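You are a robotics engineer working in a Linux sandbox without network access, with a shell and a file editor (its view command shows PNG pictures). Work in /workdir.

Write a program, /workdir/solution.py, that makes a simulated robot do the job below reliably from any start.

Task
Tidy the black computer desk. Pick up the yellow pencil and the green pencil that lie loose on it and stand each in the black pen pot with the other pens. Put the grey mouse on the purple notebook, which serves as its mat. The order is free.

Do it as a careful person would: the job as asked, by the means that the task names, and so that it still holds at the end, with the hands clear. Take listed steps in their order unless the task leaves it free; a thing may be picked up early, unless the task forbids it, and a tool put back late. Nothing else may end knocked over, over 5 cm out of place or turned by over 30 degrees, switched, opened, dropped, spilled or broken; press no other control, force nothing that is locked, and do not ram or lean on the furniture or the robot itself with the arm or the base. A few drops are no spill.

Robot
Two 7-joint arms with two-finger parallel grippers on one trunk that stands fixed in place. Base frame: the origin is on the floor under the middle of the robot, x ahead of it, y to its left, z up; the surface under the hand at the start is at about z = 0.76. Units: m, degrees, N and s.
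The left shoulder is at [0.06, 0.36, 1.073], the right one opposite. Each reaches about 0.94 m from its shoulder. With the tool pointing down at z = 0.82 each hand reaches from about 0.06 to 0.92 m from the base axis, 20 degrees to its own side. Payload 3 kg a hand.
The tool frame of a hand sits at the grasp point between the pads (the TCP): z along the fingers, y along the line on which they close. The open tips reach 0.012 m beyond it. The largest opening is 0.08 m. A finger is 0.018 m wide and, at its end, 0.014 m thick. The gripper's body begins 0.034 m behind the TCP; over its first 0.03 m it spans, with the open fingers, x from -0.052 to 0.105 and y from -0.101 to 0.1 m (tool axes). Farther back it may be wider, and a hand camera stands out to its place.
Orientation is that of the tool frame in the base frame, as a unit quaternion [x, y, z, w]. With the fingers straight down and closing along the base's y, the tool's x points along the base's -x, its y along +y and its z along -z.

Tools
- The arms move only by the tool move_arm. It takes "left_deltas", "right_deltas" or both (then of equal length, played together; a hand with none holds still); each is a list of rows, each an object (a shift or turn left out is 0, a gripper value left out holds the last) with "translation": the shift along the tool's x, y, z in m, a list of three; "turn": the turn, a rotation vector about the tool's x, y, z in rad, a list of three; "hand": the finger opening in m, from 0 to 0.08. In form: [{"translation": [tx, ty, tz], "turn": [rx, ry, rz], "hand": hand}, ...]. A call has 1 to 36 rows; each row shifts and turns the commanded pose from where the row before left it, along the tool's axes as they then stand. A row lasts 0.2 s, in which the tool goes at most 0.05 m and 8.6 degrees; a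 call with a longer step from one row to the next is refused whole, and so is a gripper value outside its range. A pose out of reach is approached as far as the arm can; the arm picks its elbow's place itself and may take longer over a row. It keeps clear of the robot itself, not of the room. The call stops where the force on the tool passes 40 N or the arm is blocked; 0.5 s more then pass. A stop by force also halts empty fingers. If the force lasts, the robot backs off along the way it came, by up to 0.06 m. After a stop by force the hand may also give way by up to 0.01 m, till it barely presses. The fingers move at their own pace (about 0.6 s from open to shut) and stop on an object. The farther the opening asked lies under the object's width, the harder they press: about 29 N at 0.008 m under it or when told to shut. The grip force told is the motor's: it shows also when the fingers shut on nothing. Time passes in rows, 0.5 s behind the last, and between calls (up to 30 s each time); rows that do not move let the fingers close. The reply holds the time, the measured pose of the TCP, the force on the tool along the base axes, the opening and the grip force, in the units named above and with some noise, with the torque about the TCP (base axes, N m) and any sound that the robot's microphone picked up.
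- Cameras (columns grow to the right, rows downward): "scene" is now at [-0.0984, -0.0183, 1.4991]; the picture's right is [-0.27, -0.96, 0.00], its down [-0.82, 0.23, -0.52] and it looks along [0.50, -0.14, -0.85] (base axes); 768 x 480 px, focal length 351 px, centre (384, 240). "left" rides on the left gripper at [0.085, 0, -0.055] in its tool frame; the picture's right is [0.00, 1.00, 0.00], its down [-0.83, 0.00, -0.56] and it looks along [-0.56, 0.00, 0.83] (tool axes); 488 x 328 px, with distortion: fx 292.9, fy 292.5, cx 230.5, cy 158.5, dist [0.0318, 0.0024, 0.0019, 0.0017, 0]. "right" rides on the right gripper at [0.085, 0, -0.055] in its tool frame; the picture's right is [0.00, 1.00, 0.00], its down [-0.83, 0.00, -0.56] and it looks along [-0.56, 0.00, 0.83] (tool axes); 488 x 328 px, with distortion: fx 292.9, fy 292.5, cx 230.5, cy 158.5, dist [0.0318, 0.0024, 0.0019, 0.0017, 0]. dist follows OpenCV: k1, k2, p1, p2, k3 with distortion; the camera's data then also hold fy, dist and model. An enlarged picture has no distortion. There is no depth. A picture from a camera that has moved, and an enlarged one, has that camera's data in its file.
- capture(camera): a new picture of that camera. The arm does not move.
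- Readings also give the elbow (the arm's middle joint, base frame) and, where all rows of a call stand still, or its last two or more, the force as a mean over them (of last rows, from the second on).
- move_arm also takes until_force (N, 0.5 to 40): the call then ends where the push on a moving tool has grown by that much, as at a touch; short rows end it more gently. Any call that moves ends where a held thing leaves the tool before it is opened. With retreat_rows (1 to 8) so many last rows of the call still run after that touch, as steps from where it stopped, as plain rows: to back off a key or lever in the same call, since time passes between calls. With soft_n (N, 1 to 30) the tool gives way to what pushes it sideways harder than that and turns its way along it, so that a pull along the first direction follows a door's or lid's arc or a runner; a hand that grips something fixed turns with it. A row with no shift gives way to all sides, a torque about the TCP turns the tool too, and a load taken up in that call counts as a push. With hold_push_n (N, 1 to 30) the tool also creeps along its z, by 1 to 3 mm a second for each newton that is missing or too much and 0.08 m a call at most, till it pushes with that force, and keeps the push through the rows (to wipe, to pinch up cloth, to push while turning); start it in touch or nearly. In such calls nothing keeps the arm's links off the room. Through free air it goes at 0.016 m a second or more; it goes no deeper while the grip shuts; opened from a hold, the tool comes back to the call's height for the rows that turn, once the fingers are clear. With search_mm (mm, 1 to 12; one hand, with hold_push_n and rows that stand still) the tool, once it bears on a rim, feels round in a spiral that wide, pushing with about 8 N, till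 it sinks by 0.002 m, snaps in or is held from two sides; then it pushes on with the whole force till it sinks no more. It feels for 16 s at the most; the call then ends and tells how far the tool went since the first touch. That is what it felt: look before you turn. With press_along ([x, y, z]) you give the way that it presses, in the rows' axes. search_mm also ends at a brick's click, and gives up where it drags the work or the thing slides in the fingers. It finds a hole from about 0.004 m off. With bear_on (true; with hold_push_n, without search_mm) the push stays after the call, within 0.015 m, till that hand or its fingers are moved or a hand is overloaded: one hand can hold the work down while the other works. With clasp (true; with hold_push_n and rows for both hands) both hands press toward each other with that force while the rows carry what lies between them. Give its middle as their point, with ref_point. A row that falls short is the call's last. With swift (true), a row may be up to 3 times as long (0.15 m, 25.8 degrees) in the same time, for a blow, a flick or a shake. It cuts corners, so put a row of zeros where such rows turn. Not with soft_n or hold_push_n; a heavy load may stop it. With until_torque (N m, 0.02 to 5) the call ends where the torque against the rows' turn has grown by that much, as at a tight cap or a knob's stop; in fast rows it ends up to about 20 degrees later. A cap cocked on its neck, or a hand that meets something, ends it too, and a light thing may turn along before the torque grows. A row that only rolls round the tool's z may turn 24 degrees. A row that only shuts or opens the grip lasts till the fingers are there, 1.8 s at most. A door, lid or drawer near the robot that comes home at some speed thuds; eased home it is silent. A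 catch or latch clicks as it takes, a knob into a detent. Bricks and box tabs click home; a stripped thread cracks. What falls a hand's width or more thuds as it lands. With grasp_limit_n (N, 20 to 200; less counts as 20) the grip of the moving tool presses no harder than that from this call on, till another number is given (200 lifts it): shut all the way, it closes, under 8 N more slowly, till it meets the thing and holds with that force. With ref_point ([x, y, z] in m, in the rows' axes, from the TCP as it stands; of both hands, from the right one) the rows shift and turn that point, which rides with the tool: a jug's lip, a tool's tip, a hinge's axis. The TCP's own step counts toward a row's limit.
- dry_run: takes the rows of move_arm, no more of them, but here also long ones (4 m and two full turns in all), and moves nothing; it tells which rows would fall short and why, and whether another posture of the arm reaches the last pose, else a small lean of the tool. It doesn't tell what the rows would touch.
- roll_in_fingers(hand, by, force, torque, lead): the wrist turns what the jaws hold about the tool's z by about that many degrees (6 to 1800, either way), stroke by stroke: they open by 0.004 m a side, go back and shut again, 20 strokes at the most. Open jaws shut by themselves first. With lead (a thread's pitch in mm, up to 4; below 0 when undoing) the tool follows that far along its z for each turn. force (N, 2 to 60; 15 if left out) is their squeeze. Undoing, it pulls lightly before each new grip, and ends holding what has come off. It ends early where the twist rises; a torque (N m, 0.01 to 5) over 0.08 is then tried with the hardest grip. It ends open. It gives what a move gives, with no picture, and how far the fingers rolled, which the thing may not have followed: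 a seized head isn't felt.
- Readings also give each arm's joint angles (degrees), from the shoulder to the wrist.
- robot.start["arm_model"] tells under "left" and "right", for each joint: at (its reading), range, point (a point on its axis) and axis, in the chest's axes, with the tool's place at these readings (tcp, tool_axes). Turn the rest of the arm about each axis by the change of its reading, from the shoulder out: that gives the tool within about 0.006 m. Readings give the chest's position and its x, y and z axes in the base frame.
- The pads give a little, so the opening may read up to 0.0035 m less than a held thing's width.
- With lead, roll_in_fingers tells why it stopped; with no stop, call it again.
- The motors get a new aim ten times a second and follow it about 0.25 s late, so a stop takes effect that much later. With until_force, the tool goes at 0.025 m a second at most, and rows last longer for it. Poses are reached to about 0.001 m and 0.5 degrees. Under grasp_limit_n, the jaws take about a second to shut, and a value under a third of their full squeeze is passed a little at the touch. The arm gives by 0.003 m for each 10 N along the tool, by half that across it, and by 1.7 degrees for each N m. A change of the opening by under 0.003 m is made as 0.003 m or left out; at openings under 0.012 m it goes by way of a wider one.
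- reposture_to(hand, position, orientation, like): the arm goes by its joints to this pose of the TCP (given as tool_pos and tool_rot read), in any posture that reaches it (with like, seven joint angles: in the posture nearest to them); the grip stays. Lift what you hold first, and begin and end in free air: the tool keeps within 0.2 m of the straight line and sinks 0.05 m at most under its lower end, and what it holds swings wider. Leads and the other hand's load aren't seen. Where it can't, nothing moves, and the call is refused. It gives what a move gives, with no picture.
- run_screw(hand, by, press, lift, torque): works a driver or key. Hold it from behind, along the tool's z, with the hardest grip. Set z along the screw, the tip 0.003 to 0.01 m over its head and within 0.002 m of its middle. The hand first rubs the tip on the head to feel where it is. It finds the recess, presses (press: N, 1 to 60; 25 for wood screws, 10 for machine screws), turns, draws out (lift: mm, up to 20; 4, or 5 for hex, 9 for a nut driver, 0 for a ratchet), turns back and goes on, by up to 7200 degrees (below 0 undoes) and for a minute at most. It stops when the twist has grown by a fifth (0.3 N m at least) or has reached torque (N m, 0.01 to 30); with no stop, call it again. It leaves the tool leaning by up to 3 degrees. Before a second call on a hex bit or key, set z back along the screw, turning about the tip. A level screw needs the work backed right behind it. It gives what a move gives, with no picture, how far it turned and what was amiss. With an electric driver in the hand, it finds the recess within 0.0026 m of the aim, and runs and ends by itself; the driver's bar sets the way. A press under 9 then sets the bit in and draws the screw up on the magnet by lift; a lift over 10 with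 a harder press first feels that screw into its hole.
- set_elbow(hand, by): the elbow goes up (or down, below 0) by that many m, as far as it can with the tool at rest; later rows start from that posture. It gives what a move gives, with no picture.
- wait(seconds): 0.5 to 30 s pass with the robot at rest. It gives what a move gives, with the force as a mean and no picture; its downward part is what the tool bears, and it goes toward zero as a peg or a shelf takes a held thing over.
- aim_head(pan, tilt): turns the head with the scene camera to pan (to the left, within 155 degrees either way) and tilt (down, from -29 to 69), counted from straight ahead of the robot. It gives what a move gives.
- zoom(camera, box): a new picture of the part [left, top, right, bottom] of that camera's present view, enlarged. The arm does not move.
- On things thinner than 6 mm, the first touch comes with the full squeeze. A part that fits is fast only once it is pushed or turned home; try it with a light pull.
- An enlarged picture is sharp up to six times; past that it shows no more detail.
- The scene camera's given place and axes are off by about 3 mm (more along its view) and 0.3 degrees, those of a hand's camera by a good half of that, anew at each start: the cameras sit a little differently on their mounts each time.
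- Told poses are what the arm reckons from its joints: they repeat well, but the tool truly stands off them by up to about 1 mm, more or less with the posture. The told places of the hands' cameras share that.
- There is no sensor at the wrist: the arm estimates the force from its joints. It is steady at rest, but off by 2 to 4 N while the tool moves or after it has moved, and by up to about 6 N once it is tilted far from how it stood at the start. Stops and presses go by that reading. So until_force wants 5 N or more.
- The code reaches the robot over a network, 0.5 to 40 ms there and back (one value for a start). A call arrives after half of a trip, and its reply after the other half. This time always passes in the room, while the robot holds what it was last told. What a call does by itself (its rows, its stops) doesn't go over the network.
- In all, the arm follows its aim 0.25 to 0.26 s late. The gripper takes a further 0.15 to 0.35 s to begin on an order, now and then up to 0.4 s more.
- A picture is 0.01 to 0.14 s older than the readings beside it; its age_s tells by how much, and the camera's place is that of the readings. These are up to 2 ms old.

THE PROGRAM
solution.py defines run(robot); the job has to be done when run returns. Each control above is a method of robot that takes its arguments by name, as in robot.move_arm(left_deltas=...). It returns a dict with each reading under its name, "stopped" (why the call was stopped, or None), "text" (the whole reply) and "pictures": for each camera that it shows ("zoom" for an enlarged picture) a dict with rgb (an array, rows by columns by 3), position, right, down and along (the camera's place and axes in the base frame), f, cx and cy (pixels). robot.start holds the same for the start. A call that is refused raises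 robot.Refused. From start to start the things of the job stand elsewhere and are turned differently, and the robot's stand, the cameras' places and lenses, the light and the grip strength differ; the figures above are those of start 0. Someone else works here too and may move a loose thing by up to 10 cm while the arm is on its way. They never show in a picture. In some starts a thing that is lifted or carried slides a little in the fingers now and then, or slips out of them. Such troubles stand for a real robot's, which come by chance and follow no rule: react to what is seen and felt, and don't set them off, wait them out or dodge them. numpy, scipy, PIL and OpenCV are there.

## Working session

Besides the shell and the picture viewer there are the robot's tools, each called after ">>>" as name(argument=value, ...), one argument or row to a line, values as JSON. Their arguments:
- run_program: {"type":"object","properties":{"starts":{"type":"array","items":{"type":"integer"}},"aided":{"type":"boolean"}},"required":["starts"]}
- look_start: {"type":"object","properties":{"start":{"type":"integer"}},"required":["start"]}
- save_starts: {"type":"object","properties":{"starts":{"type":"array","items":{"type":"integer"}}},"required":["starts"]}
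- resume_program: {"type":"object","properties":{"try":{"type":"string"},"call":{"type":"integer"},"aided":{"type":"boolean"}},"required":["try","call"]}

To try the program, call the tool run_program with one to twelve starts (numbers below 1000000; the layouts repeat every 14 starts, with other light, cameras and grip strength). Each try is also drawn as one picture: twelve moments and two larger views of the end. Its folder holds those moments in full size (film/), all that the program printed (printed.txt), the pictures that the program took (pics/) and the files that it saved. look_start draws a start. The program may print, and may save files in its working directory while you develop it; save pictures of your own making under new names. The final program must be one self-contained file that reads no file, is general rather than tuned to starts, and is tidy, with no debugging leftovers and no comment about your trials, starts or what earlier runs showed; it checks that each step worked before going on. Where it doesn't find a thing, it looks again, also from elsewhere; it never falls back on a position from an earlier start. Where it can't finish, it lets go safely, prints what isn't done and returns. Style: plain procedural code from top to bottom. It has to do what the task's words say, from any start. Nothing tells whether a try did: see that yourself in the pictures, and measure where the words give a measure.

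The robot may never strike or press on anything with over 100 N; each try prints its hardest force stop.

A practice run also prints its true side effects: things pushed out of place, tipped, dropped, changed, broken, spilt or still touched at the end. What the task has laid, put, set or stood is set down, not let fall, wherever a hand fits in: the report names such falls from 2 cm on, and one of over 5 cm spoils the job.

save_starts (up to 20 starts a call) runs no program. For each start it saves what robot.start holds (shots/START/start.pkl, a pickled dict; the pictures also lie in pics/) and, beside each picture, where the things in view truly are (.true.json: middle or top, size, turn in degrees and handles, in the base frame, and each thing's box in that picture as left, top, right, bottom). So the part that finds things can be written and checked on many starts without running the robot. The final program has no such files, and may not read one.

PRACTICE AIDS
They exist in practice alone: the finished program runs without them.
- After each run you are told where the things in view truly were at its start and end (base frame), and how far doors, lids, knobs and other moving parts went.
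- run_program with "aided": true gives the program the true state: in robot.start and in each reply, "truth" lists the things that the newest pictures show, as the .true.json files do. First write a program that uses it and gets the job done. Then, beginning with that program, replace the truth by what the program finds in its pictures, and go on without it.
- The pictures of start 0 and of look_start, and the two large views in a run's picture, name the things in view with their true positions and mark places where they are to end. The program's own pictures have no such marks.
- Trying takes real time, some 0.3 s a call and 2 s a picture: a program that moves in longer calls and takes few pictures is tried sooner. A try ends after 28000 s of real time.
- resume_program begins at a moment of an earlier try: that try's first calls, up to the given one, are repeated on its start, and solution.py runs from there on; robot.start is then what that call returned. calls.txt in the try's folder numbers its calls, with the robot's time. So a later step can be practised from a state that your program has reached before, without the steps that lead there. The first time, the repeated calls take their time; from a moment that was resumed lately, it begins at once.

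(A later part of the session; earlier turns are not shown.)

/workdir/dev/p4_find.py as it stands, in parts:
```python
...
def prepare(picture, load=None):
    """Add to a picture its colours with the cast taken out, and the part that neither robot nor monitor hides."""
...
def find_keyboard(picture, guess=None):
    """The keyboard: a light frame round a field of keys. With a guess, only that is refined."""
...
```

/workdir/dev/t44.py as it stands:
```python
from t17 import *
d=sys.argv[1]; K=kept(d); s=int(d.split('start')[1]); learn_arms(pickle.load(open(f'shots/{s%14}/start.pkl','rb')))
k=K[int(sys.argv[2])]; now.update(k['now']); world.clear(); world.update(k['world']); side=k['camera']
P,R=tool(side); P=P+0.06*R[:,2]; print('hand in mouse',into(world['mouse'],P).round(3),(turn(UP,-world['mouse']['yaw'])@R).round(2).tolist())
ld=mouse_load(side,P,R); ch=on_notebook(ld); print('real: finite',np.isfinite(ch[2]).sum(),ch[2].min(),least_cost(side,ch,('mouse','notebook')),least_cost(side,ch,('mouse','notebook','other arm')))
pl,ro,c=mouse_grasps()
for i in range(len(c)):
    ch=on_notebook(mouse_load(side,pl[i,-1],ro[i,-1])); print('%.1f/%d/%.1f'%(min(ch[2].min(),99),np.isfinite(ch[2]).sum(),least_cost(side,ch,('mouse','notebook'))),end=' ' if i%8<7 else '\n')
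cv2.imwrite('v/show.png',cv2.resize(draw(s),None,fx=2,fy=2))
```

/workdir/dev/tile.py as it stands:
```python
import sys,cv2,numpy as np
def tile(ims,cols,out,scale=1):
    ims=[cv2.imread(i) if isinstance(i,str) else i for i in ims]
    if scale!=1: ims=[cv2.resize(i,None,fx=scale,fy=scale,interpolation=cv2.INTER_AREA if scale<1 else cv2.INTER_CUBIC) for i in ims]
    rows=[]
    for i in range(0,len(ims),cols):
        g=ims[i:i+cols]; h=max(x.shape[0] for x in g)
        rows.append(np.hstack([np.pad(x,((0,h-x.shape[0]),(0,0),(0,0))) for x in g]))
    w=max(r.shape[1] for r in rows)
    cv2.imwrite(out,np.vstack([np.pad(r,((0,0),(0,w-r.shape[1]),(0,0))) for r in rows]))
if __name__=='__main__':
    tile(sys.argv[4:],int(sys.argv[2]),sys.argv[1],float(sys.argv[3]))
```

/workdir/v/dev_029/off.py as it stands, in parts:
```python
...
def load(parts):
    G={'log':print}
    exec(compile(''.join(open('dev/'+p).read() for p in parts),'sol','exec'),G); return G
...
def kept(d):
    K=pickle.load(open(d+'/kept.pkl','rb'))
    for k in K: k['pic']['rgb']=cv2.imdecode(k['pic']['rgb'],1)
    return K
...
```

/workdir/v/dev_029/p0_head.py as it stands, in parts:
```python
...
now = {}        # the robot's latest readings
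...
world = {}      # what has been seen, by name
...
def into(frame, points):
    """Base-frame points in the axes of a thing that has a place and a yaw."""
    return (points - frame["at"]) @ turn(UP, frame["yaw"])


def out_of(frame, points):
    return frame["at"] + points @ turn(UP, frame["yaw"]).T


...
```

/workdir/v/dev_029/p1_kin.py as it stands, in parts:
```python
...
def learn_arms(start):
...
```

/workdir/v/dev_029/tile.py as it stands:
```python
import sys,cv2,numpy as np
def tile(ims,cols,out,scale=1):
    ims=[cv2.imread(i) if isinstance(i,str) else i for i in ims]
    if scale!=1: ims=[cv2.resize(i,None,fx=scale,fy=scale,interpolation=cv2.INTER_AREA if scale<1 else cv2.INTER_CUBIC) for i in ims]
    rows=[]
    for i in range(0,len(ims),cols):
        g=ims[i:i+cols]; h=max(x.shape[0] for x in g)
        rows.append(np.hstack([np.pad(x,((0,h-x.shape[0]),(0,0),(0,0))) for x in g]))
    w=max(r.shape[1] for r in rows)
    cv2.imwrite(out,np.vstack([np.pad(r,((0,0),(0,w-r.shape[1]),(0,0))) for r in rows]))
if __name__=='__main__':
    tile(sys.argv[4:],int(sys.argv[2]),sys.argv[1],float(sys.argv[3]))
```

```bash
cd /workdir/dev; cat t17.py t45.py t46.py t48.py off.py; cat ev.sh mkres.py; cd ..; python3 dev/t44.py runs/031_start74 39
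```

```text
from plan import *
def rests():
    for side in SIDES:
        p,R=map(np.array,zip(*[rest_pose(side,np.sign(shoulder(side)[1])*b) for b in (0.15,-0.2,0.6,arms[side]['home']*np.sign(shoulder(side)[1]))])); ws=postures_for(side,(p[:,None],R[:,None],np.arange(4.)))
        if not ws: print('no rest',side)
        if ws: now[side+'_joint angles']=ws[0][2]
if __name__=='__main__':
  for s,w in WORLDS:
    enter(w); rests(); [world.pop(n) for n in PENCILS]
    ch=mouse_grasps(); out=[]
    for side in SIDES:
        ws=postures_for(side,ch,('mouse',)); 
        if not ws: out.append(side[0]+' -'); continue
        c,g,q=ws[0]; ld=mouse_load(side,ch[0][g,-1],ch[1][g,-1]); c2=on_notebook(ld); w2=postures_for(side,c2,('mouse','notebook'))
        out.append('%s grasp %.1f tilt %.0f -> %s'%(side[0],c,np.degrees(np.arccos(-ch[1][g,-1,2,2])),'%.1f (%.1f)'%(w2[0][0],c2[2][w2[0][1]]) if w2 else None))
    print(s%14,np.isfinite(ch[2]).sum(),out)
from t17 import *
for s,w in WORLDS[:5]:
    enter(w); rests(); [world.pop(n) for n in PENCILS]
    t=time.process_time(); pl,ro,c=mouse_grasps(); P=[on_notebook(mouse_load(None,pl[i,-1],ro[i,-1])) for i in range(len(c))]; t1=time.process_time()
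    W={side:[postures_for(side,p,('mouse','notebook','other arm')) for p in P] for side in SIDES}; t2=time.process_time(); mouse_plan(); print(s,t1-t,t2-t1,time.process_time()-t2)
from off import *
for d in sorted(glob.glob('runs/02[789]*')+glob.glob('runs/03*')):
    K=pickle.load(open(d+'/kept.pkl','rb')); T={}
    for k in K:
        for t in k['truth'] or []: T.setdefault(t['name'],t)
    kb=[]; pot=None
    for k in K:
        w=k['world']
        if 'pot' in w and pot is None: pot=((w['pot']['at']-T['pen pot']['centre'])*1000).round()[:2]
        if 'keyboard' in w:
            e=(*((w['keyboard']['at']-T['keyboard']['centre'])*1000).round().astype(int)[:2].tolist(),round((np.degrees(w['keyboard']['yaw'])-T['keyboard']['yaw'])%180-90,1),round(float(w['keyboard']['score']),2))
            if not kb or kb[-1]!=e: kb.append(e)
    print(d[-2:],'pot',pot,' '.join('%d,%d,%.1f(%.2f)'%e for e in kb))
from sim import *
O=pickle.load(open('v/kb.pkl','rb'))
def track(picture,kb,mode):
    edge,normals=outline(SIZE['keyboard'][:2]/2-0.012,24); edge=edge+0.012*normals
    pts=np.stack([np.c_[edge+s*normals,0.015+0.04*edge[:,0]] for s in mode[0]])
    sh=disc(0.018,0.001); P=out_of(kb,pts)+sh[:,None,None]
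    L,C=sample(picture,picture['light'],P),sample(picture,picture['clear'],P).min(1)
    band=np.minimum(L[:,1]-L[:,0],L[:,2]-L[:,3])
    sc=np.sum(np.clip(band/0.3,0,1)*C,-1)/len(edge)-mode[1]*norm(sh)**2
    return sh[sc.argmax()],sc.max()
R=[]
for o in O:
    k=o['k']
    if k['camera']=='scene' or o['h']<0.2: continue
    learn_arms(pickle.load(open('shots/%d/start.pkl'%(o['s']%14),'rb'))); now.update(k['now']); world.clear(); world.update(k['world'])
    p=prepare(dict(k['pic'],rgb=cv2.imdecode(k['pic']['rgb'],1))); r=[o['s'],o['i'],o['v']]
    r+=list(1000*into(o['true'],o['first']['at'])[:2])
    for mode in (((0.003,-0.002,-0.007,-0.013),60),((0.002,-0.002,-0.008,-0.012),60),((0.002,-0.002,-0.008,-0.012),200)):
        sh,sc=track(p,o['first'],mode); r+=list(1000*into(o['true'],o['first']['at']+sh)[:2])+[sc]
    R.append(r)
R=np.array(R); print(len(R)); np.set_printoptions(suppress=True,linewidth=150)
for j in (3,5,8,11): print(np.median(R[:,j:j+2],0).round(1),np.percentile(np.abs(R[:,j:j+2]),[50,90,97,100],axis=0).T.round(1).tolist())
print(R[np.abs(R[:,8:10]).max(1)>7][:,[0,1,2,3,4,8,9,10]].round(2))
import sys,pickle,json,time,numpy as np
def load(parts):
    G={'log':print}
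    exec(compile(''.join(open('dev/'+p).read() for p in parts),'sol','exec'),G); return G
def truth(s):
    seen={}
    for k in [x for x in range(s%14,400,14)]:
      for c in ['scene','left','right']:
        try: T=json.load(open(f'shots/{k}/pics/000_{c}.true.json'))['things']
        except Exception: continue
        for t in T: seen[(t['name'],tuple(np.round(t['centre'],2)))]=t
    return list(seen.values())
import cv2,glob
def kept(d):
    K=pickle.load(open(d+'/kept.pkl','rb'))
    for k in K: k['pic']['rgb']=cv2.imdecode(k['pic']['rgb'],1)
    return K
def bgr(k): return np.ascontiguousarray(k['pic']['rgb'][...,::-1])
from tile import tile
#!/bin/bash
# ev.sh dirs : only the notable events
for d in "$@"; do echo "## $d"; grep '=== try\|follow off\|refused\|lost\|missed\|None$\|Traceback\|Error\|raised\|STOP\|lowered st\|down st\|nudge' $d/log.txt | grep -v '^.[0-9]\] seen\|follow off.*held thing\|down None\|notebook fit' | sed 's/np.float64//g; s/pencil//; s/stopped (\(.\)[a-z]* hand): the/\1/' | cut -c1-${W:-80} | awk '{t=$1; $1=""; if($0==p){n++} else {if(n)printf " x%d",n+1; n=0; printf "%s%s%s",(/===/?"\n":" "),t,$0} p=$0} END{print ""}'; done
# mkres.py start [body-file] : build a resumable debug solution
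import sys,pickle,subprocess,numpy as np
st=pickle.load(open(f'/workdir/shots/{int(sys.argv[1])%14}/start.pkl','rb'))
def plain(x):
    if isinstance(x,dict): return {k:plain(v) for k,v in x.items() if k!='rgb'}
    return np.asarray(x).tolist()
base={k:plain(st[k]) for k in ('arm_model','chest position','chest axes')}
body=open('/workdir/dev/'+(sys.argv[2] if len(sys.argv)>2 else 'dbg_run.py')).read()
open('/workdir/dev/x_tmp.py','w').write(body+f'''
run_inner=run
def run(robot):
    class R:
        def __getattr__(s,n): return getattr(robot,n)
    r=R(); r.start=dict({base!r},**robot.start); r.start['pictures']={{c:robot.capture(camera=c)['pictures'][c] for c in ('scene','left','right')}}
    run_inner(r)
''')
subprocess.run(['/workdir/dev/build.sh','x_tmp.py'])
hand in mouse [-0.013  0.     0.018] [[0.94, 0.0, -0.34], [0.0, -1.0, 0.0], [-0.34, -0.0, -0.94]]
real: finite 0 inf 100 100
99.0/0/100.0 5.1/2/5.8 99.0/0/100.0 5.1/6/5.3 99.0/0/100.0 3.4/17/3.9 99.0/0/100.0 6.3/1/8.4
5.1/3/7.4 4.6/7/5.4 99.0/0/100.0 3.4/20/3.8 99.0/0/100.0 2.9/23/3.2 99.0/0/100.0 99.0/0/100.0
99.0/0/100.0 99.0/0/100.0 6.2/1/8.4 5.4/2/5.7 5.3/1/6.1 5.1/3/5.4 5.6/1/6.7 5.0/2/6.4
5.9/1/100.0 99.0/0/100.0 5.2/1/6.3 99.0/0/100.0 4.7/4/5.6 99.0/0/100.0 4.5/5/5.7 4.3/5/4.9
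99.0/0/100.0 99.0/0/100.0 5.7/1/7.1 99.0/0/100.0 5.6/2/6.5 99.0/0/100.0 3.2/5/5.0 2.9/10/3.7
5.6/1/100.0 99.0/0/100.0 4.6/3/6.5 99.0/0/100.0 3.0/6/4.1 99.0/0/100.0 3.1/8/4.0 3.0/21/3.7
99.0/0/100.0 6.2/1/8.5 99.0/0/100.0 5.2/1/6.1 5.9/1/6.9 5.1/1/6.1 5.8/1/6.7 5.5/1/7.3
5.9/1/100.0 5.0/1/6.2 99.0/0/100.0 4.7/4/5.4 99.0/0/100.0 4.5/5/4.9 99.0/0/100.0 99.0/0/100.0
```

```bash
cd /workdir; cat > dev/t49.py <<'E'
from off import *
G=load(['p0_head.py']); into=G['into']; out_of=G['out_of']
for d in sorted(glob.glob('runs/029*')+glob.glob('runs/03*')):
    K=pickle.load(open(d+'/kept.pkl','rb')); T={}
    for k in K:
        for t in k['truth'] or []: T.setdefault(t['name'],t)
    if d.endswith('56'): print({n:(np.round(t['centre'],3).tolist(),t.get('size')) for n,t in T.items()})
    w=next(k['world'] for k in K if 'keyboard' in k['world'] and 'pot' in k['world'])
    m=[t for n,t in T.items() if 'monitor' in n or 'screen' in n]
    D=w['desk']; R=G['turn'](G['UP'],D['yaw'])
    e=lambda a,b:((np.array(a)-b)@R*1000).round().astype(int)[:2].tolist()
    print(d[-2:],'pot',e(w['pot']['at'],T['pen pot']['centre']),'kb',e(w['keyboard']['at'],T['keyboard']['centre']),'nb',e(w['notebook']['at'],T['notebook']['centre']),'mon',[e(out_of(D,np.r_[G['SCREEN_ON_DESK'],0]),t['centre']) for t in m],[round((np.degrees(D['yaw'])-t['yaw']+45)%90-45,1) for t in m])
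E
python3 dev/t49.py; python3 - <<'E'
import pickle,numpy as np
O=pickle.load(open('/workdir/v/kb.pkl','rb')); print(len(O),np.histogram([o['h'] for o in O if o['k']['camera']!='scene'],[0,.2,.3,.35,.4,.5,1])[0])
E
```

```text
{'pencil': ([0.339, 0.008, 0.764], [0.172, 0.008, 0.008]), 'pen pot': ([0.559, -0.318, 0.809], [0.08, 0.08, 0.098]), 'computer mouse': ([0.406, -0.498, 0.779], [0.063, 0.112, 0.038]), 'notebook': ([0.747, 0.091, 0.766], [0.155, 0.21, 0.013]), 'pen': ([0.542, -0.296, 0.835], [0.142, 0.012, 0.01]), 'marker pen': ([0.545, -0.313, 0.832], [0.135, 0.02, 0.018]), 'keyboard': ([0.43, -0.056, 0.773], [0.44, 0.135, 0.026]), 'bobbin': ([0.601, -0.752, 0.821], [0.036, 0.036, 0.042])}
56 pot [-6, 0] kb [-3, -1] nb [-17, -5] mon [] []
57 pot [-8, 7] kb [-3, 6] nb [-16, 1] mon [] []
58 pot [0, -3] kb [5, -3] nb [-8, -6] mon [] []
59 pot [14, -1] kb [18, 2] nb [8, 5] mon [] []
60 pot [-1, 2] kb [0, 1] nb [-4, 1] mon [] []
61 pot [-7, 4] kb [-1, 4] nb [-21, 7] mon [] []
62 pot [-2, -2] kb [3, -2] nb [-7, -11] mon [] []
63 pot [-5, 0] kb [1, -1] nb [-16, -3] mon [] []
64 pot [-7, -3] kb [-1, -4] nb [-14, -6] mon [] []
65 pot [-4, -2] kb [-2, -2] nb [-14, -2] mon [] []
66 pot [3, -4] kb [5, -5] nb [-14, -2] mon [] []
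68 pot [-3, -7] kb [4, -5] nb [-11, -5] mon [] []
72 pot [3, -3] kb [4, -5] nb [-3, -6] mon [] []
70 pot [-2, 1] kb [4, 0] nb [-15, -3] mon [] []
71 pot [10, 0] kb [13, 0] nb [3, -4] mon [] []
73 pot [-7, -2] kb [-3, -3] nb [-19, -6] mon [] []
74 pot [-4, 3] kb [1, 4] nb [-6, 0] mon [] []
76 pot [1, -9] kb [7, -6] nb [-1, -14] mon [] []
77 pot [-2, 1] kb [0, 1] nb [-14, 0] mon [] []
78 pot [-3, -6] kb [0, -5] nb [-6, -7] mon [] []
79 pot [-3, -3] kb [1, -5] nb [-12, -4] mon [] []
80 pot [0, -7] kb [4, -8] nb [-16, -6] mon [] []
81 pot [1, 7] kb [5, 5] nb [1, 0] mon [] []
82 pot [-2, -5] kb [3, -3] nb [-11, -4] mon [] []
336 [ 38 188   2  34  36   0]Traceback (most recent call last):
  File "/workdir/dev/t49.py", line 12, in <module>
    print(d[-2:],'pot',e(w['pot']['at'],T['pen pot']['centre']),'kb',e(w['keyboard']['at'],T['keyboard']['centre']),'nb',e(w['notebook']['at'],T['notebook']['centre']),'mon',[e(out_of(D,np.r_[G['SCREEN_ON_DESK'],0]),t['centre']) for t in m],[round((np.degrees(D['yaw'])-t['yaw']+45)%90-45,1) for t in m])
                                                                                                                           ~^^^^^^^^^^^^
KeyError: 'notebook'
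```

```bash
cd /workdir; cat > dev/t50.py <<'E'
from sim import *
O=pickle.load(open('v/kb.pkl','rb')); R=[]
for o in O:
    k=o['k']
    if k['camera']=='scene' or o['h']<0.33: continue
    learn_arms(pickle.load(open('shots/%d/start.pkl'%(o['s']%14),'rb'))); now.update(k['now']); world.clear(); world.update(k['world'])
    p=prepare(dict(k['pic'],rgb=cv2.imdecode(k['pic']['rgb'],1)))
    f=find_keyboard(p,o['first']); g=find_keyboard(p)
    e=lambda f:(np.r_[1000*into(o['true'],f['at'])[:2],(np.degrees(f['yaw']-o['true']['yaw'])+90)%180-90,f['score']].round(2) if f else None)
    if o['v']>0.6: print(o['s'],o['i'],round(o['h'],2),round(o['v'],2),e(o['first'])[:3],e(f),e(g))
E
python3 dev/t50.py | tail -50
```

```text
47 4 0.42 1.0 [ 0.88 -2.71 -0.12] [ 0.88 -2.71 -0.12  1.  ] [ 0.88 -2.71 -0.12  1.  ]
47 40 0.35 0.64 [ 0.88 -2.71 -0.12] [ 3.34 -3.36 -0.2   0.64] [ 5.93 -3.79 -0.4   0.64]
47 41 0.42 0.69 [ 0.88 -2.71 -0.12] [ 3.48 -3.16 -0.21  0.66] [ 4.05 -3.47 -0.21  0.66]
47 45 0.42 0.71 [ 0.88 -2.71 -0.12] [ 4.27 -4.52 -0.43  0.66] [ 4.25 -4.54 -0.46  0.66]
47 53 0.42 0.71 [ 0.88 -2.71 -0.12] [ 2.38 -4.75  0.12  0.65] [ 2.27 -4.98  0.07  0.65]
47 65 0.42 0.65 [ 0.88 -2.71 -0.12] [ 0.26  0.39 -0.75  0.51] None
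47 66 0.42 0.65 [ 0.88 -2.71 -0.12] [-0.31 -2.51  0.33  0.64] [-0.71 -2.52  0.26  0.64]
47 72 0.42 0.65 [ 0.88 -2.71 -0.12] [-0.29  0.83 -0.67  0.5 ] None
47 73 0.42 0.65 [ 0.88 -2.71 -0.12] [ 0.26 -2.66 -0.06  0.64] [-0.58 -1.38  0.02  0.64]
47 79 0.42 0.65 [ 0.88 -2.71 -0.12] [ 0.02  1.21 -0.54  0.51] None
47 80 0.42 0.65 [ 0.88 -2.71 -0.12] [ 0.08 -2.61 -0.26  0.64] [-0.03 -3.23 -0.28  0.64]
47 86 0.42 0.71 [ 0.88 -2.71 -0.12] [ 3.93 -4.69 -0.65  0.65] [ 4.44 -4.52 -0.47  0.65]
47 87 0.42 0.64 [ 0.88 -2.71 -0.12] [ 4.77 -1.7  -0.21  0.65] None
52 11 0.42 1.0 [-10.33  -0.42  -0.19] [-3.45  2.61 -0.07  0.58] None
59 11 0.42 0.83 [17.97  1.88 -0.07] [ 2.83  3.02 -0.2   0.7 ] [ 2.55  3.07 -0.28  0.71]
61 4 0.42 1.0 [-1.12  4.27  0.06] [2.44 1.17 0.23 1.  ] [2.23 1.17 0.27 1.  ]
68 11 0.42 0.67 [ 3.95 -5.14 -0.32] [ 0.24  0.94 -0.22  0.66] [ 0.31  0.94 -0.25  0.66]
76 11 0.42 0.88 [ 6.63 -6.12 -0.41] [ 2.7   2.06 -0.14  0.78] None
89 4 0.42 1.0 [11.32 -5.02  0.44] [1.36 1.27 0.47 0.84] [1.37 1.22 0.48 0.85]
89 6 0.42 0.64 [11.32 -5.02  0.44] [1.43 5.04 0.39 0.63] None
89 7 0.42 1.0 [11.32 -5.02  0.44] [0.34 3.03 0.43 0.83] [0.29 3.02 0.42 0.84]
89 32 0.42 0.69 [11.32 -5.02  0.44] [-2.05 -0.61  0.01  0.53] [-1.95 -0.68 -0.03  0.54]
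```

```bash
cd /workdir; for s in 77 71; do echo "## $s"; grep -v 'pic \|seen\|touch\|inhand\|mount' runs/031_start$s/log.txt | sed 's/np.float64//g' | cut -c1-170 | awk '/try mouse/{exit} {print}' | tail -48; done
```

```text
## 77
[23] path right [((3.3), 0, 9)]
[34] ring [ 0.559  -0.1891  0.76  ] 0.91 0.46
[37] path right [((1.6), 0, 2)]
[41] lies 0.001 0.0373
[41] path right [((1.4), 0, 1)]
[47] path right [((1.7), 0, 4)]
[51] lies 0.0005 0.0244
[51] path right [((6.9), 0, 5)]
[60] grasp 4 4 4.93 4.93 4.93
[69] shut 0.0069 21.0
[70] path right [((11.3), 0, 17), ((15.2), 1, 17), ((11.5), 2, 17), ((11.9), 3, 17), ((13.6), 4, 20), ((13.5), 5, 20)]
[96] insert {'line': 0.0108, 'close': 0.0097, 'gap': 0.0295} lean 3.5 cost 1.1 1.09
[96] held [10.  10.4  0.1]
[96] pot check 0.8 0.8 [0. 3. 0.] clear 1.0
[104] lowered None [1.5, 1.5, -2.6]
[109] pot check 0.72 0.72 [0. 3. 0.] clear 1.0
[113] path right [((3.3), 0, 8)]
[123] ring [ 0.5581 -0.1872  0.76  ] 0.84 0.26
[123] path right [((1.5), 0, 2)]
[126] ring [ 0.5606 -0.1897  0.76  ] 0.73 0.26
[126] path right [((1.6), 0, 2)]
[129] ring [ 0.5616 -0.1867  0.76  ] 0.88 0.27
[129] path right [((3.3), 0, 9)]
[140] ring [ 0.5611 -0.1867  0.76  ] 0.8 0.45
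[140] === try green pencil
[140] path right [((2.6), 0, 7)]
[149] arms green pencil [(8.6, 'left'), (8.0, 'right')]
[152] path right [((1.5), 0, 2)]
[156] lies 0.002 0.0252
[156] path right [((3.3), 0, 2)]
[162] grasp 0 0 3.0 3.0 3.0
[170] shut 0.0069 20.9
[172] path right [((16.4), 0, 20), ((18.1), 1, 20), ((27.8), 2, 20), ((28.5), 3, 20), ((20.1), 4, 20)]
[197] insert {'line': 0.0046, 'close': 0.0045, 'gap': 0.0224} lean 13.5 cost 6.08 0.75
[197] held [ 9.8 12.1  0. ]
[197] path right [((15.6), 0, 15)]
[209] refused [ 145.   19. -103.  143. -107.   70. -205.] it found no way there; nothing moved
[209] path right [((10.5), 0, 20), ((13.5), 1, 20), ((11.1), 2, 20), ((10.0), 3, 20), ((19.1), 4, 20), ((13.9), 5, 20)]
[244] === try green pencil
[244] path right [((3.9), 0, 7)]
[253] arms green pencil [(8.4, 'right')]
[255] path right [((1.4), 0, 1)]
[258] lies 0.0015 0.0419
[258] path right [((2.0), 0, 2)]
[264] grasp 0 0 0.0 0.0 0.0
[272] shut 0.0069 21.1
[274] path right []
[274] path right [((4.6), 0, 7), ((5.0), 1, 12), ((2.8), 2, 2)]
## 71
[162] ring [ 0.5618 -0.0926  0.76  ] 0.77 0.31
[162] path left [((2.4), 0, 2)]
[165] ring [ 0.5613 -0.0946  0.76  ] 0.76 0.27
[165] === try green pencil
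[165] path left [((3.5), 0, 8)]
[176] arms green pencil [(5.1, 'left'), (9.3, 'right')]
[178] path left [((1.3), 0, 1)]
[180] lies 0.0025 0.0798
[180] path left [((0.5), 0, 1)]
[184] grasp 0 0 0.0 0.0 0.0
[193] shut 0.0067 31.0
[194] path left [((14.0), 0, 20), ((13.4), 1, 20), ((14.3), 2, 20), ((14.3), 4, 20), ((14.4), 5, 20)]
[205] STOP call stopped (left hand): the held thing left the tool; the commanded pose is now the measured one [array([0.448, 0.243, 0.807]), array([ 0.386, -0.409,  1.262
[207] follow off [ 22.  13.  -6. 148.  11.  30.   0.] [ 2.280e+01  1.320e+01 -6.000e+00  1.478e+02  1.190e+01  2.970e+01
  1.000e-01] stopped (left hand): the held thing left the tool; the commanded pose is now the measured one
[207] path left [((3.8), 0, 6)]
[213] ring [ 0.5608 -0.0964  0.76  ] 0.59 0.22
[213] path left [((1.6), 0, 1)]
[216] ring [ 0.5598 -0.0939  0.76  ] 0.7 0.3
[216] path left [((1.8), 0, 2)]
[219] ring [ 0.5608 -0.0919  0.76  ] 0.62 0.28
[219] path left [((1.6), 0, 2)]
[222] ring [ 0.5598 -0.0939  0.76  ] 0.71 0.25
[222] === try green pencil
[222] path left [((0.3), 0, 1)]
[226] arms green pencil [(6.9, 'left'), (11.5, 'right')]
[229] path left [((1.3), 0, 1)]
[231] lies 0.002 0.0471
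[231] path left [((0.4), 0, 1)]
[235] grasp 0 0 0.0 0.0 0.0
[243] shut 0.0067 30.5
[244] path left [((22.8), 0, 19), ((15.0), 1, 19), ((15.1), 2, 19), ((16.8), 3, 19), ((16.6), 4, 19), ((17.3), 5, 20)]
[270] insert {'line': 0.0009, 'close': 0.011, 'gap': 0.0282} lean 5.3 cost 7.68 7.68
[270] held [ 9.9 13.3 -0.4]
[270] path left [((8.3), 0, 2)]
[273] insert {'line': 0.0009, 'close': 0.0115, 'gap': 0.0271} lean 5.3 cost 7.68 7.68
[273] held [13.3 13.2  0. ]
[273] pot check 0.76 0.76 [9. 0. 0.] clear 1.0
[282] lowered None [0.0, -0.7, 1.2]
[287] pot check 0.66 0.66 [9. 0. 0.] clear 0.875
[291] path left [((2.8), 0, 7)]
[299] ring [ 0.5626 -0.0939  0.76  ] 0.55 0.26
[299] path left [((1.6), 0, 1)]
[301] ring [ 0.5611 -0.0944  0.76  ] 0.67 0.28
[301] path left [((1.8), 0, 3)]
[307] ring [ 0.5576 -0.0919  0.76  ] 0.64 0.27
[307] path left [((1.9), 0, 1)]
[309] ring [ 0.5621 -0.0934  0.76  ] 0.68 0.32
```

```bash
cd /workdir; grep -v 'pic \|seen\|touch\|inhand\|mount\|ring' runs/031_start77/log.txt | sed 's/np.float64//g' | cut -c1-170 | awk '/^.27[0-9]/{f=1} f{print} /try mouse/{if(f)exit}' | head -50; echo; grep -v 'pic \|seen\|touch\|inhand\|mount\|ring' runs/031_start71/log.txt | sed 's/np.float64//g' | cut -c1-170 | head -40; grep -c 'path [a-z]* \[\]' runs/02[789]*/log.txt runs/03*/log.txt | grep -v ':0'; grep -c refused runs/02[789]*/log.txt runs/03*/log.txt | grep -v ':0'
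```

```text
[272] shut 0.0069 21.1
[274] path right []
[274] path right [((4.6), 0, 7), ((5.0), 1, 12), ((2.8), 2, 2)]
[287] === try mouse

[4] desk [ 0.68  -0.242 -0.033] 0.76
[4] path left [((0.1), 0, 1)]
[6] path right [((0.1), 0, 1)]
[8] desk [ 0.679 -0.242 -0.03 ] 0.75
[8] notebook fit 0.67 None
[8] === try yellow pencil
[8] arms yellow pencil [(2.1, 'left'), (4.0, 'right')]
[8] path left [((1.6), 0, 2)]
[17] path left [((1.6), 0, 1)]
[19] path left [((1.8), 0, 2)]
[22] path left [((1.7), 0, 2)]
[29] path left [((1.3), 0, 1)]
[30] lies 0.0005 0.0504
[30] path left [((4.6), 0, 4)]
[36] grasp 60 60 5.14 5.14 3.1
[45] shut 0.0063 30.8
[46] path left []
[46] path left [((6.0), 0, 14), ((5.1), 1, 10), ((5.9), 2, 14), ((5.4), 3, 10), ((5.2), 4, 10), ((7.7), 5, 16)]
[73] === try yellow pencil
[73] path left [((4.4), 0, 10)]
[85] arms yellow pencil [(2.6, 'left'), (4.3, 'right')]
[88] path left [((5.5), 0, 9)]
[99] lies 0.0 0.0246
[99] path left [((1.3), 0, 1)]
[103] grasp 60 60 1.0 1.0 0.68
[111] shut 0.0063 31.3
[113] path left [((14.3), 0, 17), ((17.0), 1, 18)]
[131] insert {'line': 0.0112, 'close': 0.0026, 'gap': 0.0328} lean 4.0 cost 3.83 0.85
[131] held [10.3  9.2 -0.1]
[131] pot check 0.55 0.59 [-69.   6.   0.] clear 0.625
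[140] lowered None [2.2, 0.9, 2.2]
[144] pot check 0.0 0.19 [ 45. -66.   0.] clear 0.0
[148] path left [((3.1), 0, 6)]
[156] path left [((1.5), 0, 1)]
[158] path left [((1.6), 0, 2)]
[162] path left [((2.4), 0, 2)]
[165] === try green pencil
[165] path left [((3.5), 0, 8)]
[176] arms green pencil [(5.1, 'left'), (9.3, 'right')]
[178] path left [((1.3), 0, 1)]
runs/029_start62/log.txt:1
runs/031_start71/log.txt:1
runs/031_start77/log.txt:1
runs/028_start52/log.txt:1
runs/031_start77/log.txt:1
```

```bash
cd /workdir; grep -v 'pic \|seen\|touch\|inhand\|mount\|ring' runs/031_start77/log.txt | sed 's/np.float64//g' | cut -c1-170 | awk '/^.287/{f=1} f{print}' | grep -A22 'try green' | head -50; sed -n 1,200p dev/sim.py; cat dev/plan.py dev/t16.py
```

```text
[363] === try green pencil
[363] path right [((3.3), 0, 8)]
[374] arms green pencil [(10.3, 'right')]
[378] path right [((1.4), 0, 1)]
[380] lies 0.002 0.0504
[380] path right [((2.2), 0, 2)]
[385] grasp 60 60 1.0 1.0 0.0
[394] shut 0.0063 21.4
[395] path right [((15.5), 0, 15), ((18.7), 1, 15), ((15.6), 2, 15), ((20.0), 3, 15), ((19.6), 4, 16), ((20.9), 5, 15)]
[418] insert {'line': 0.0033, 'close': 0.001, 'gap': 0.0291} lean 16.3 cost 9.42 2.24
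[418] held [ 9.8 10.3  0.1]
[418] pot check 0.7 0.7 [0. 3. 0.] clear 1.0
[426] lowered stopped in row 35 (right hand): the force on the tool changed by as much as was asked; the commanded pose now lies on the row's line, as far along as the to
[432] path right [((8.3), 0, 12), ((8.6), 1, 11), ((9.0), 2, 12), ((7.5), 3, 11), ((8.7), 4, 11), ((9.4), 5, 12)]
[447] path right [((5.9), 0, 8), ((6.5), 1, 8), ((5.7), 2, 7), ((6.1), 3, 8), ((7.6), 4, 12), ((6.5), 5, 9)]
[457] path right [((5.3), 0, 8), ((6.0), 1, 9), ((5.5), 2, 9), ((5.7), 3, 7), ((5.6), 4, 7), ((5.1), 5, 8)]
[468] path right [((6.8), 0, 9), ((6.9), 1, 10), ((6.8), 2, 9), ((8.3), 3, 12), ((10.1), 4, 17), ((10.2), 5, 17)]
[481] path right [((17.9), 0, 13), ((18.4), 1, 13), ((18.3), 2, 13), ((14.9), 3, 9), ((18.1), 4, 13), ((20.8), 5, 16)]
[496] insert {'line': 0.0051, 'close': 0.0011, 'gap': 0.0237} lean 8.0 cost 7.71 3.07
[496] held [ 9.8 13.3 -0.1]
[496] path right [((10.9), 0, 7), ((11.7), 1, 9), ((9.4), 2, 4)]
[503] insert {'line': 0.0051, 'close': 0.0011, 'gap': 0.0246} lean 8.0 cost 7.69 2.14
[503] held [13.3 13.5 -0.1]
# offline worlds from kept data
from off import *
G=load(['p0_head.py','dbg.py','p1_kin.py','p2_move.py','p3_see.py','p4_find.py','p4b_pot.py','p5_look.py','p6_survey.py','p6b_carry.py','p7_pencil.py','p8_mouse.py']); G['log']=lambda *a:0; globals().update(G)
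import os
D=sorted(glob.glob('runs/009_*')+glob.glob('runs/010_*'),key=lambda d:int(d.split('start')[1])%14)
def make(d):
    K=kept(d); s=int(d.split('start')[1]); learn_arms(pickle.load(open(f'shots/{s}/start.pkl','rb'))); world.clear()
    h=[k for k in K if k['tag']=='head'][0]; now.update(h['now']); world['desk']=find_desk(h['pic']); world['gaze']=world['desk']; T=truth(s)
    for t in T:
        c=np.array(t['centre']); y=np.radians(t['yaw']); at=np.r_[c[:2],DESK_Z]
        if t['name']=='pen pot': world['pot']={'at':at}
        n={'keyboard':'keyboard','notebook':'notebook','computer mouse':'mouse'}.get(t['name'])
        if n: world[n]={'at':at,'yaw':y+np.pi/2}
        if t['name']=='pencil': world[PENCILS[int(into(world['desk'],c)[1]>0.2)]]={'ends':c+np.outer([-0.087,0.088],heading(y))}
    if 'mouse' not in world: world['mouse']={'at':np.array([0.173,-0.74,0.76]),'yaw':np.radians(92)}
    P=[]
    for k in K:
        if k['tag']=='pot': now.update(k['now']); P.append(prepare(k['pic']))
    for p in P: p['position']=p['position']+world['pot']['at']-find_pot(p,world['pot']['at'],0.02)
    S={}
    for col in('white','blue','red','black'): S[col],v=fit_stick(P,col,S)
    world['pot']['sticks']=S; now.update(h['now'])
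    return s,pickle.loads(pickle.dumps((dict(arms),dict(now),dict(world))))
if not os.path.exists('v/worlds.pkl'): pickle.dump([make(d) for d in D],open('v/worlds.pkl','wb'))
WORLDS=pickle.load(open('v/worlds.pkl','rb'))
def enter(w):
    a,n,wo=pickle.loads(pickle.dumps(w)); arms.update(a); now.update(n); world.clear(); world.update(wo)
from sim import *
def draw(label,paths=(),S=380):
    im=np.full((300,400,3),255,np.uint8); d=world['desk']
    px=lambda P:(np.stack([200-into(d,np.atleast_2d(P))[:,1]*S,130-into(d,np.atleast_2d(P))[:,0]*S],-1)).astype(np.int32)
    def rect(f,h,c): cv2.polylines(im,[px(out_of(f,np.array([[1,1,0],[1,-1,0],[-1,-1,0],[-1,1,0]])*np.r_[h[:2],0]))],True,c,1)
    rect(d,DESK_SIZE/2,(0,0,0))
    for f,h in solids(): rect(f,h,(120,120,120))
    if 'notebook' in world: rect(world['notebook'],SIZE['notebook']/2,(200,0,200))
    if 'mouse' in world: rect(world['mouse'],SIZE['mouse']/2,(255,0,0))
    cv2.circle(im,tuple(px(world['pot']['at'])[0]),int(.04*S),(0,0,0),2)
    for n,c in zip(PENCILS,((0,200,220),(0,160,0))):
        if n in world: cv2.polylines(im,[px(world[n]['ends'])],False,c,2)
    for sd in SIDES:
        cv2.circle(im,tuple(px(shoulder(sd))[0]),int(.76*S),(0,0,255) if sd=='right' else (255,150,0),1); cv2.circle(im,tuple(px(shoulder(sd))[0]),5,(0,0,255) if sd=='right' else (255,150,0),-1)
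    for P in paths:
        cv2.polylines(im,[px(P)],False,(0,0,255),1)
    cv2.putText(im,str(label),(3,16),0,0.5,(0,0,0),1); return im
if __name__=='__main__':
    ims=[]
    for s,w in WORLDS: enter(w); ims.append(draw(s%14))
    tile(ims,4,'v/show.png',0.95)
from t17 import *
import time
class Fake:
    class Refused(Exception): pass
    def reposture_to(self,hand,position,like,orientation):
        self.path.append(like); return {hand+'_joint angles':like,hand+'_tool_pos':position,hand+'_tool_rot':orientation,'stopped':None}
def put(side,q):
    p,R=forward(side,q[None])[:2]; now[side+'_joint angles']=q; now[side+'_tool_pos']=p[0]; now[side+'_tool_rot']=Rotation.from_matrix(R[0]).as_quat()
def carry(side,ld,ch,g,q,target,skip):
    put(side,inverse(side,ch[0][g,-1:]+0.02*UP,ch[1][g,-1:],q[None])[0][0]); now[side+'_width']=ld['width']
    F=Fake(); F.path=[joints(side)]; t=time.time(); c2=target(); way=go_to(F,side,c2,ld,skip); t=time.time()-t
    if way is None: return 'NOWAY',None
    pl,R=forward(side,np.array(F.path))[:2]; pts=placed(pl,R,ld['points']); PATHS.append(pts.mean(1))
    return '%s %.0fs c%.1f %s'%(side[0],t,c2[2][way],' '.join('%d'%(100*(z-DESK_Z)+.5) for z in pts[...,2].min(1))),way
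ims=[]
for s,w in [WORLDS[int(i)] for i in sys.argv[1:]]:
    enter(w); out=[]; PATHS=[]
    for name in PENCILS:
        rests(); side=pencil_arm(name); ch,near=pencil_grasps(name); _,g,q=postures_for(side,ch,(name,))[0]; ld=grasped(side,name,near[g],ch[0][g,-1],ch[1][g,-1])
        out.append(carry(side,ld,ch,g,q,lambda:insertions(ld),(name,))[0]); world.pop(name)
    for _ in range(3):
        rests(); t=time.time(); side,onward,relay,fin=mouse_plan(); t=time.time()-t; ch=mouse_grasps(onward); ws=postures_for(side,ch,('mouse',))
        if not ws: out.append('NOGRASP'); break
        _,g,q=ws[0]; ld=mouse_load(side,ch[0][g,-1],ch[1][g,-1]); put(side,q)
        direct=least_cost(side,on_notebook(ld),('mouse','notebook'))<relay+2
        o,way=carry(side,ld,ch,g,q,(lambda:on_notebook(ld)) if direct else (lambda:on_free_desk(ld,fin,world['notebook']['at'])),('mouse','notebook') if direct else ('mouse',))
        out.append('M(%.0fs,%.0f) '%(t,np.degrees(MOUSE_TILTS[g%8]))+o)
        if direct or way is None: break
        note_left(ld)
    print(s%14,' | '.join(out),flush=True); enter(w); ims.append(draw(s%14,PATHS))
tile(ims,4,'v/show%s.png'%sys.argv[1],0.95)
```

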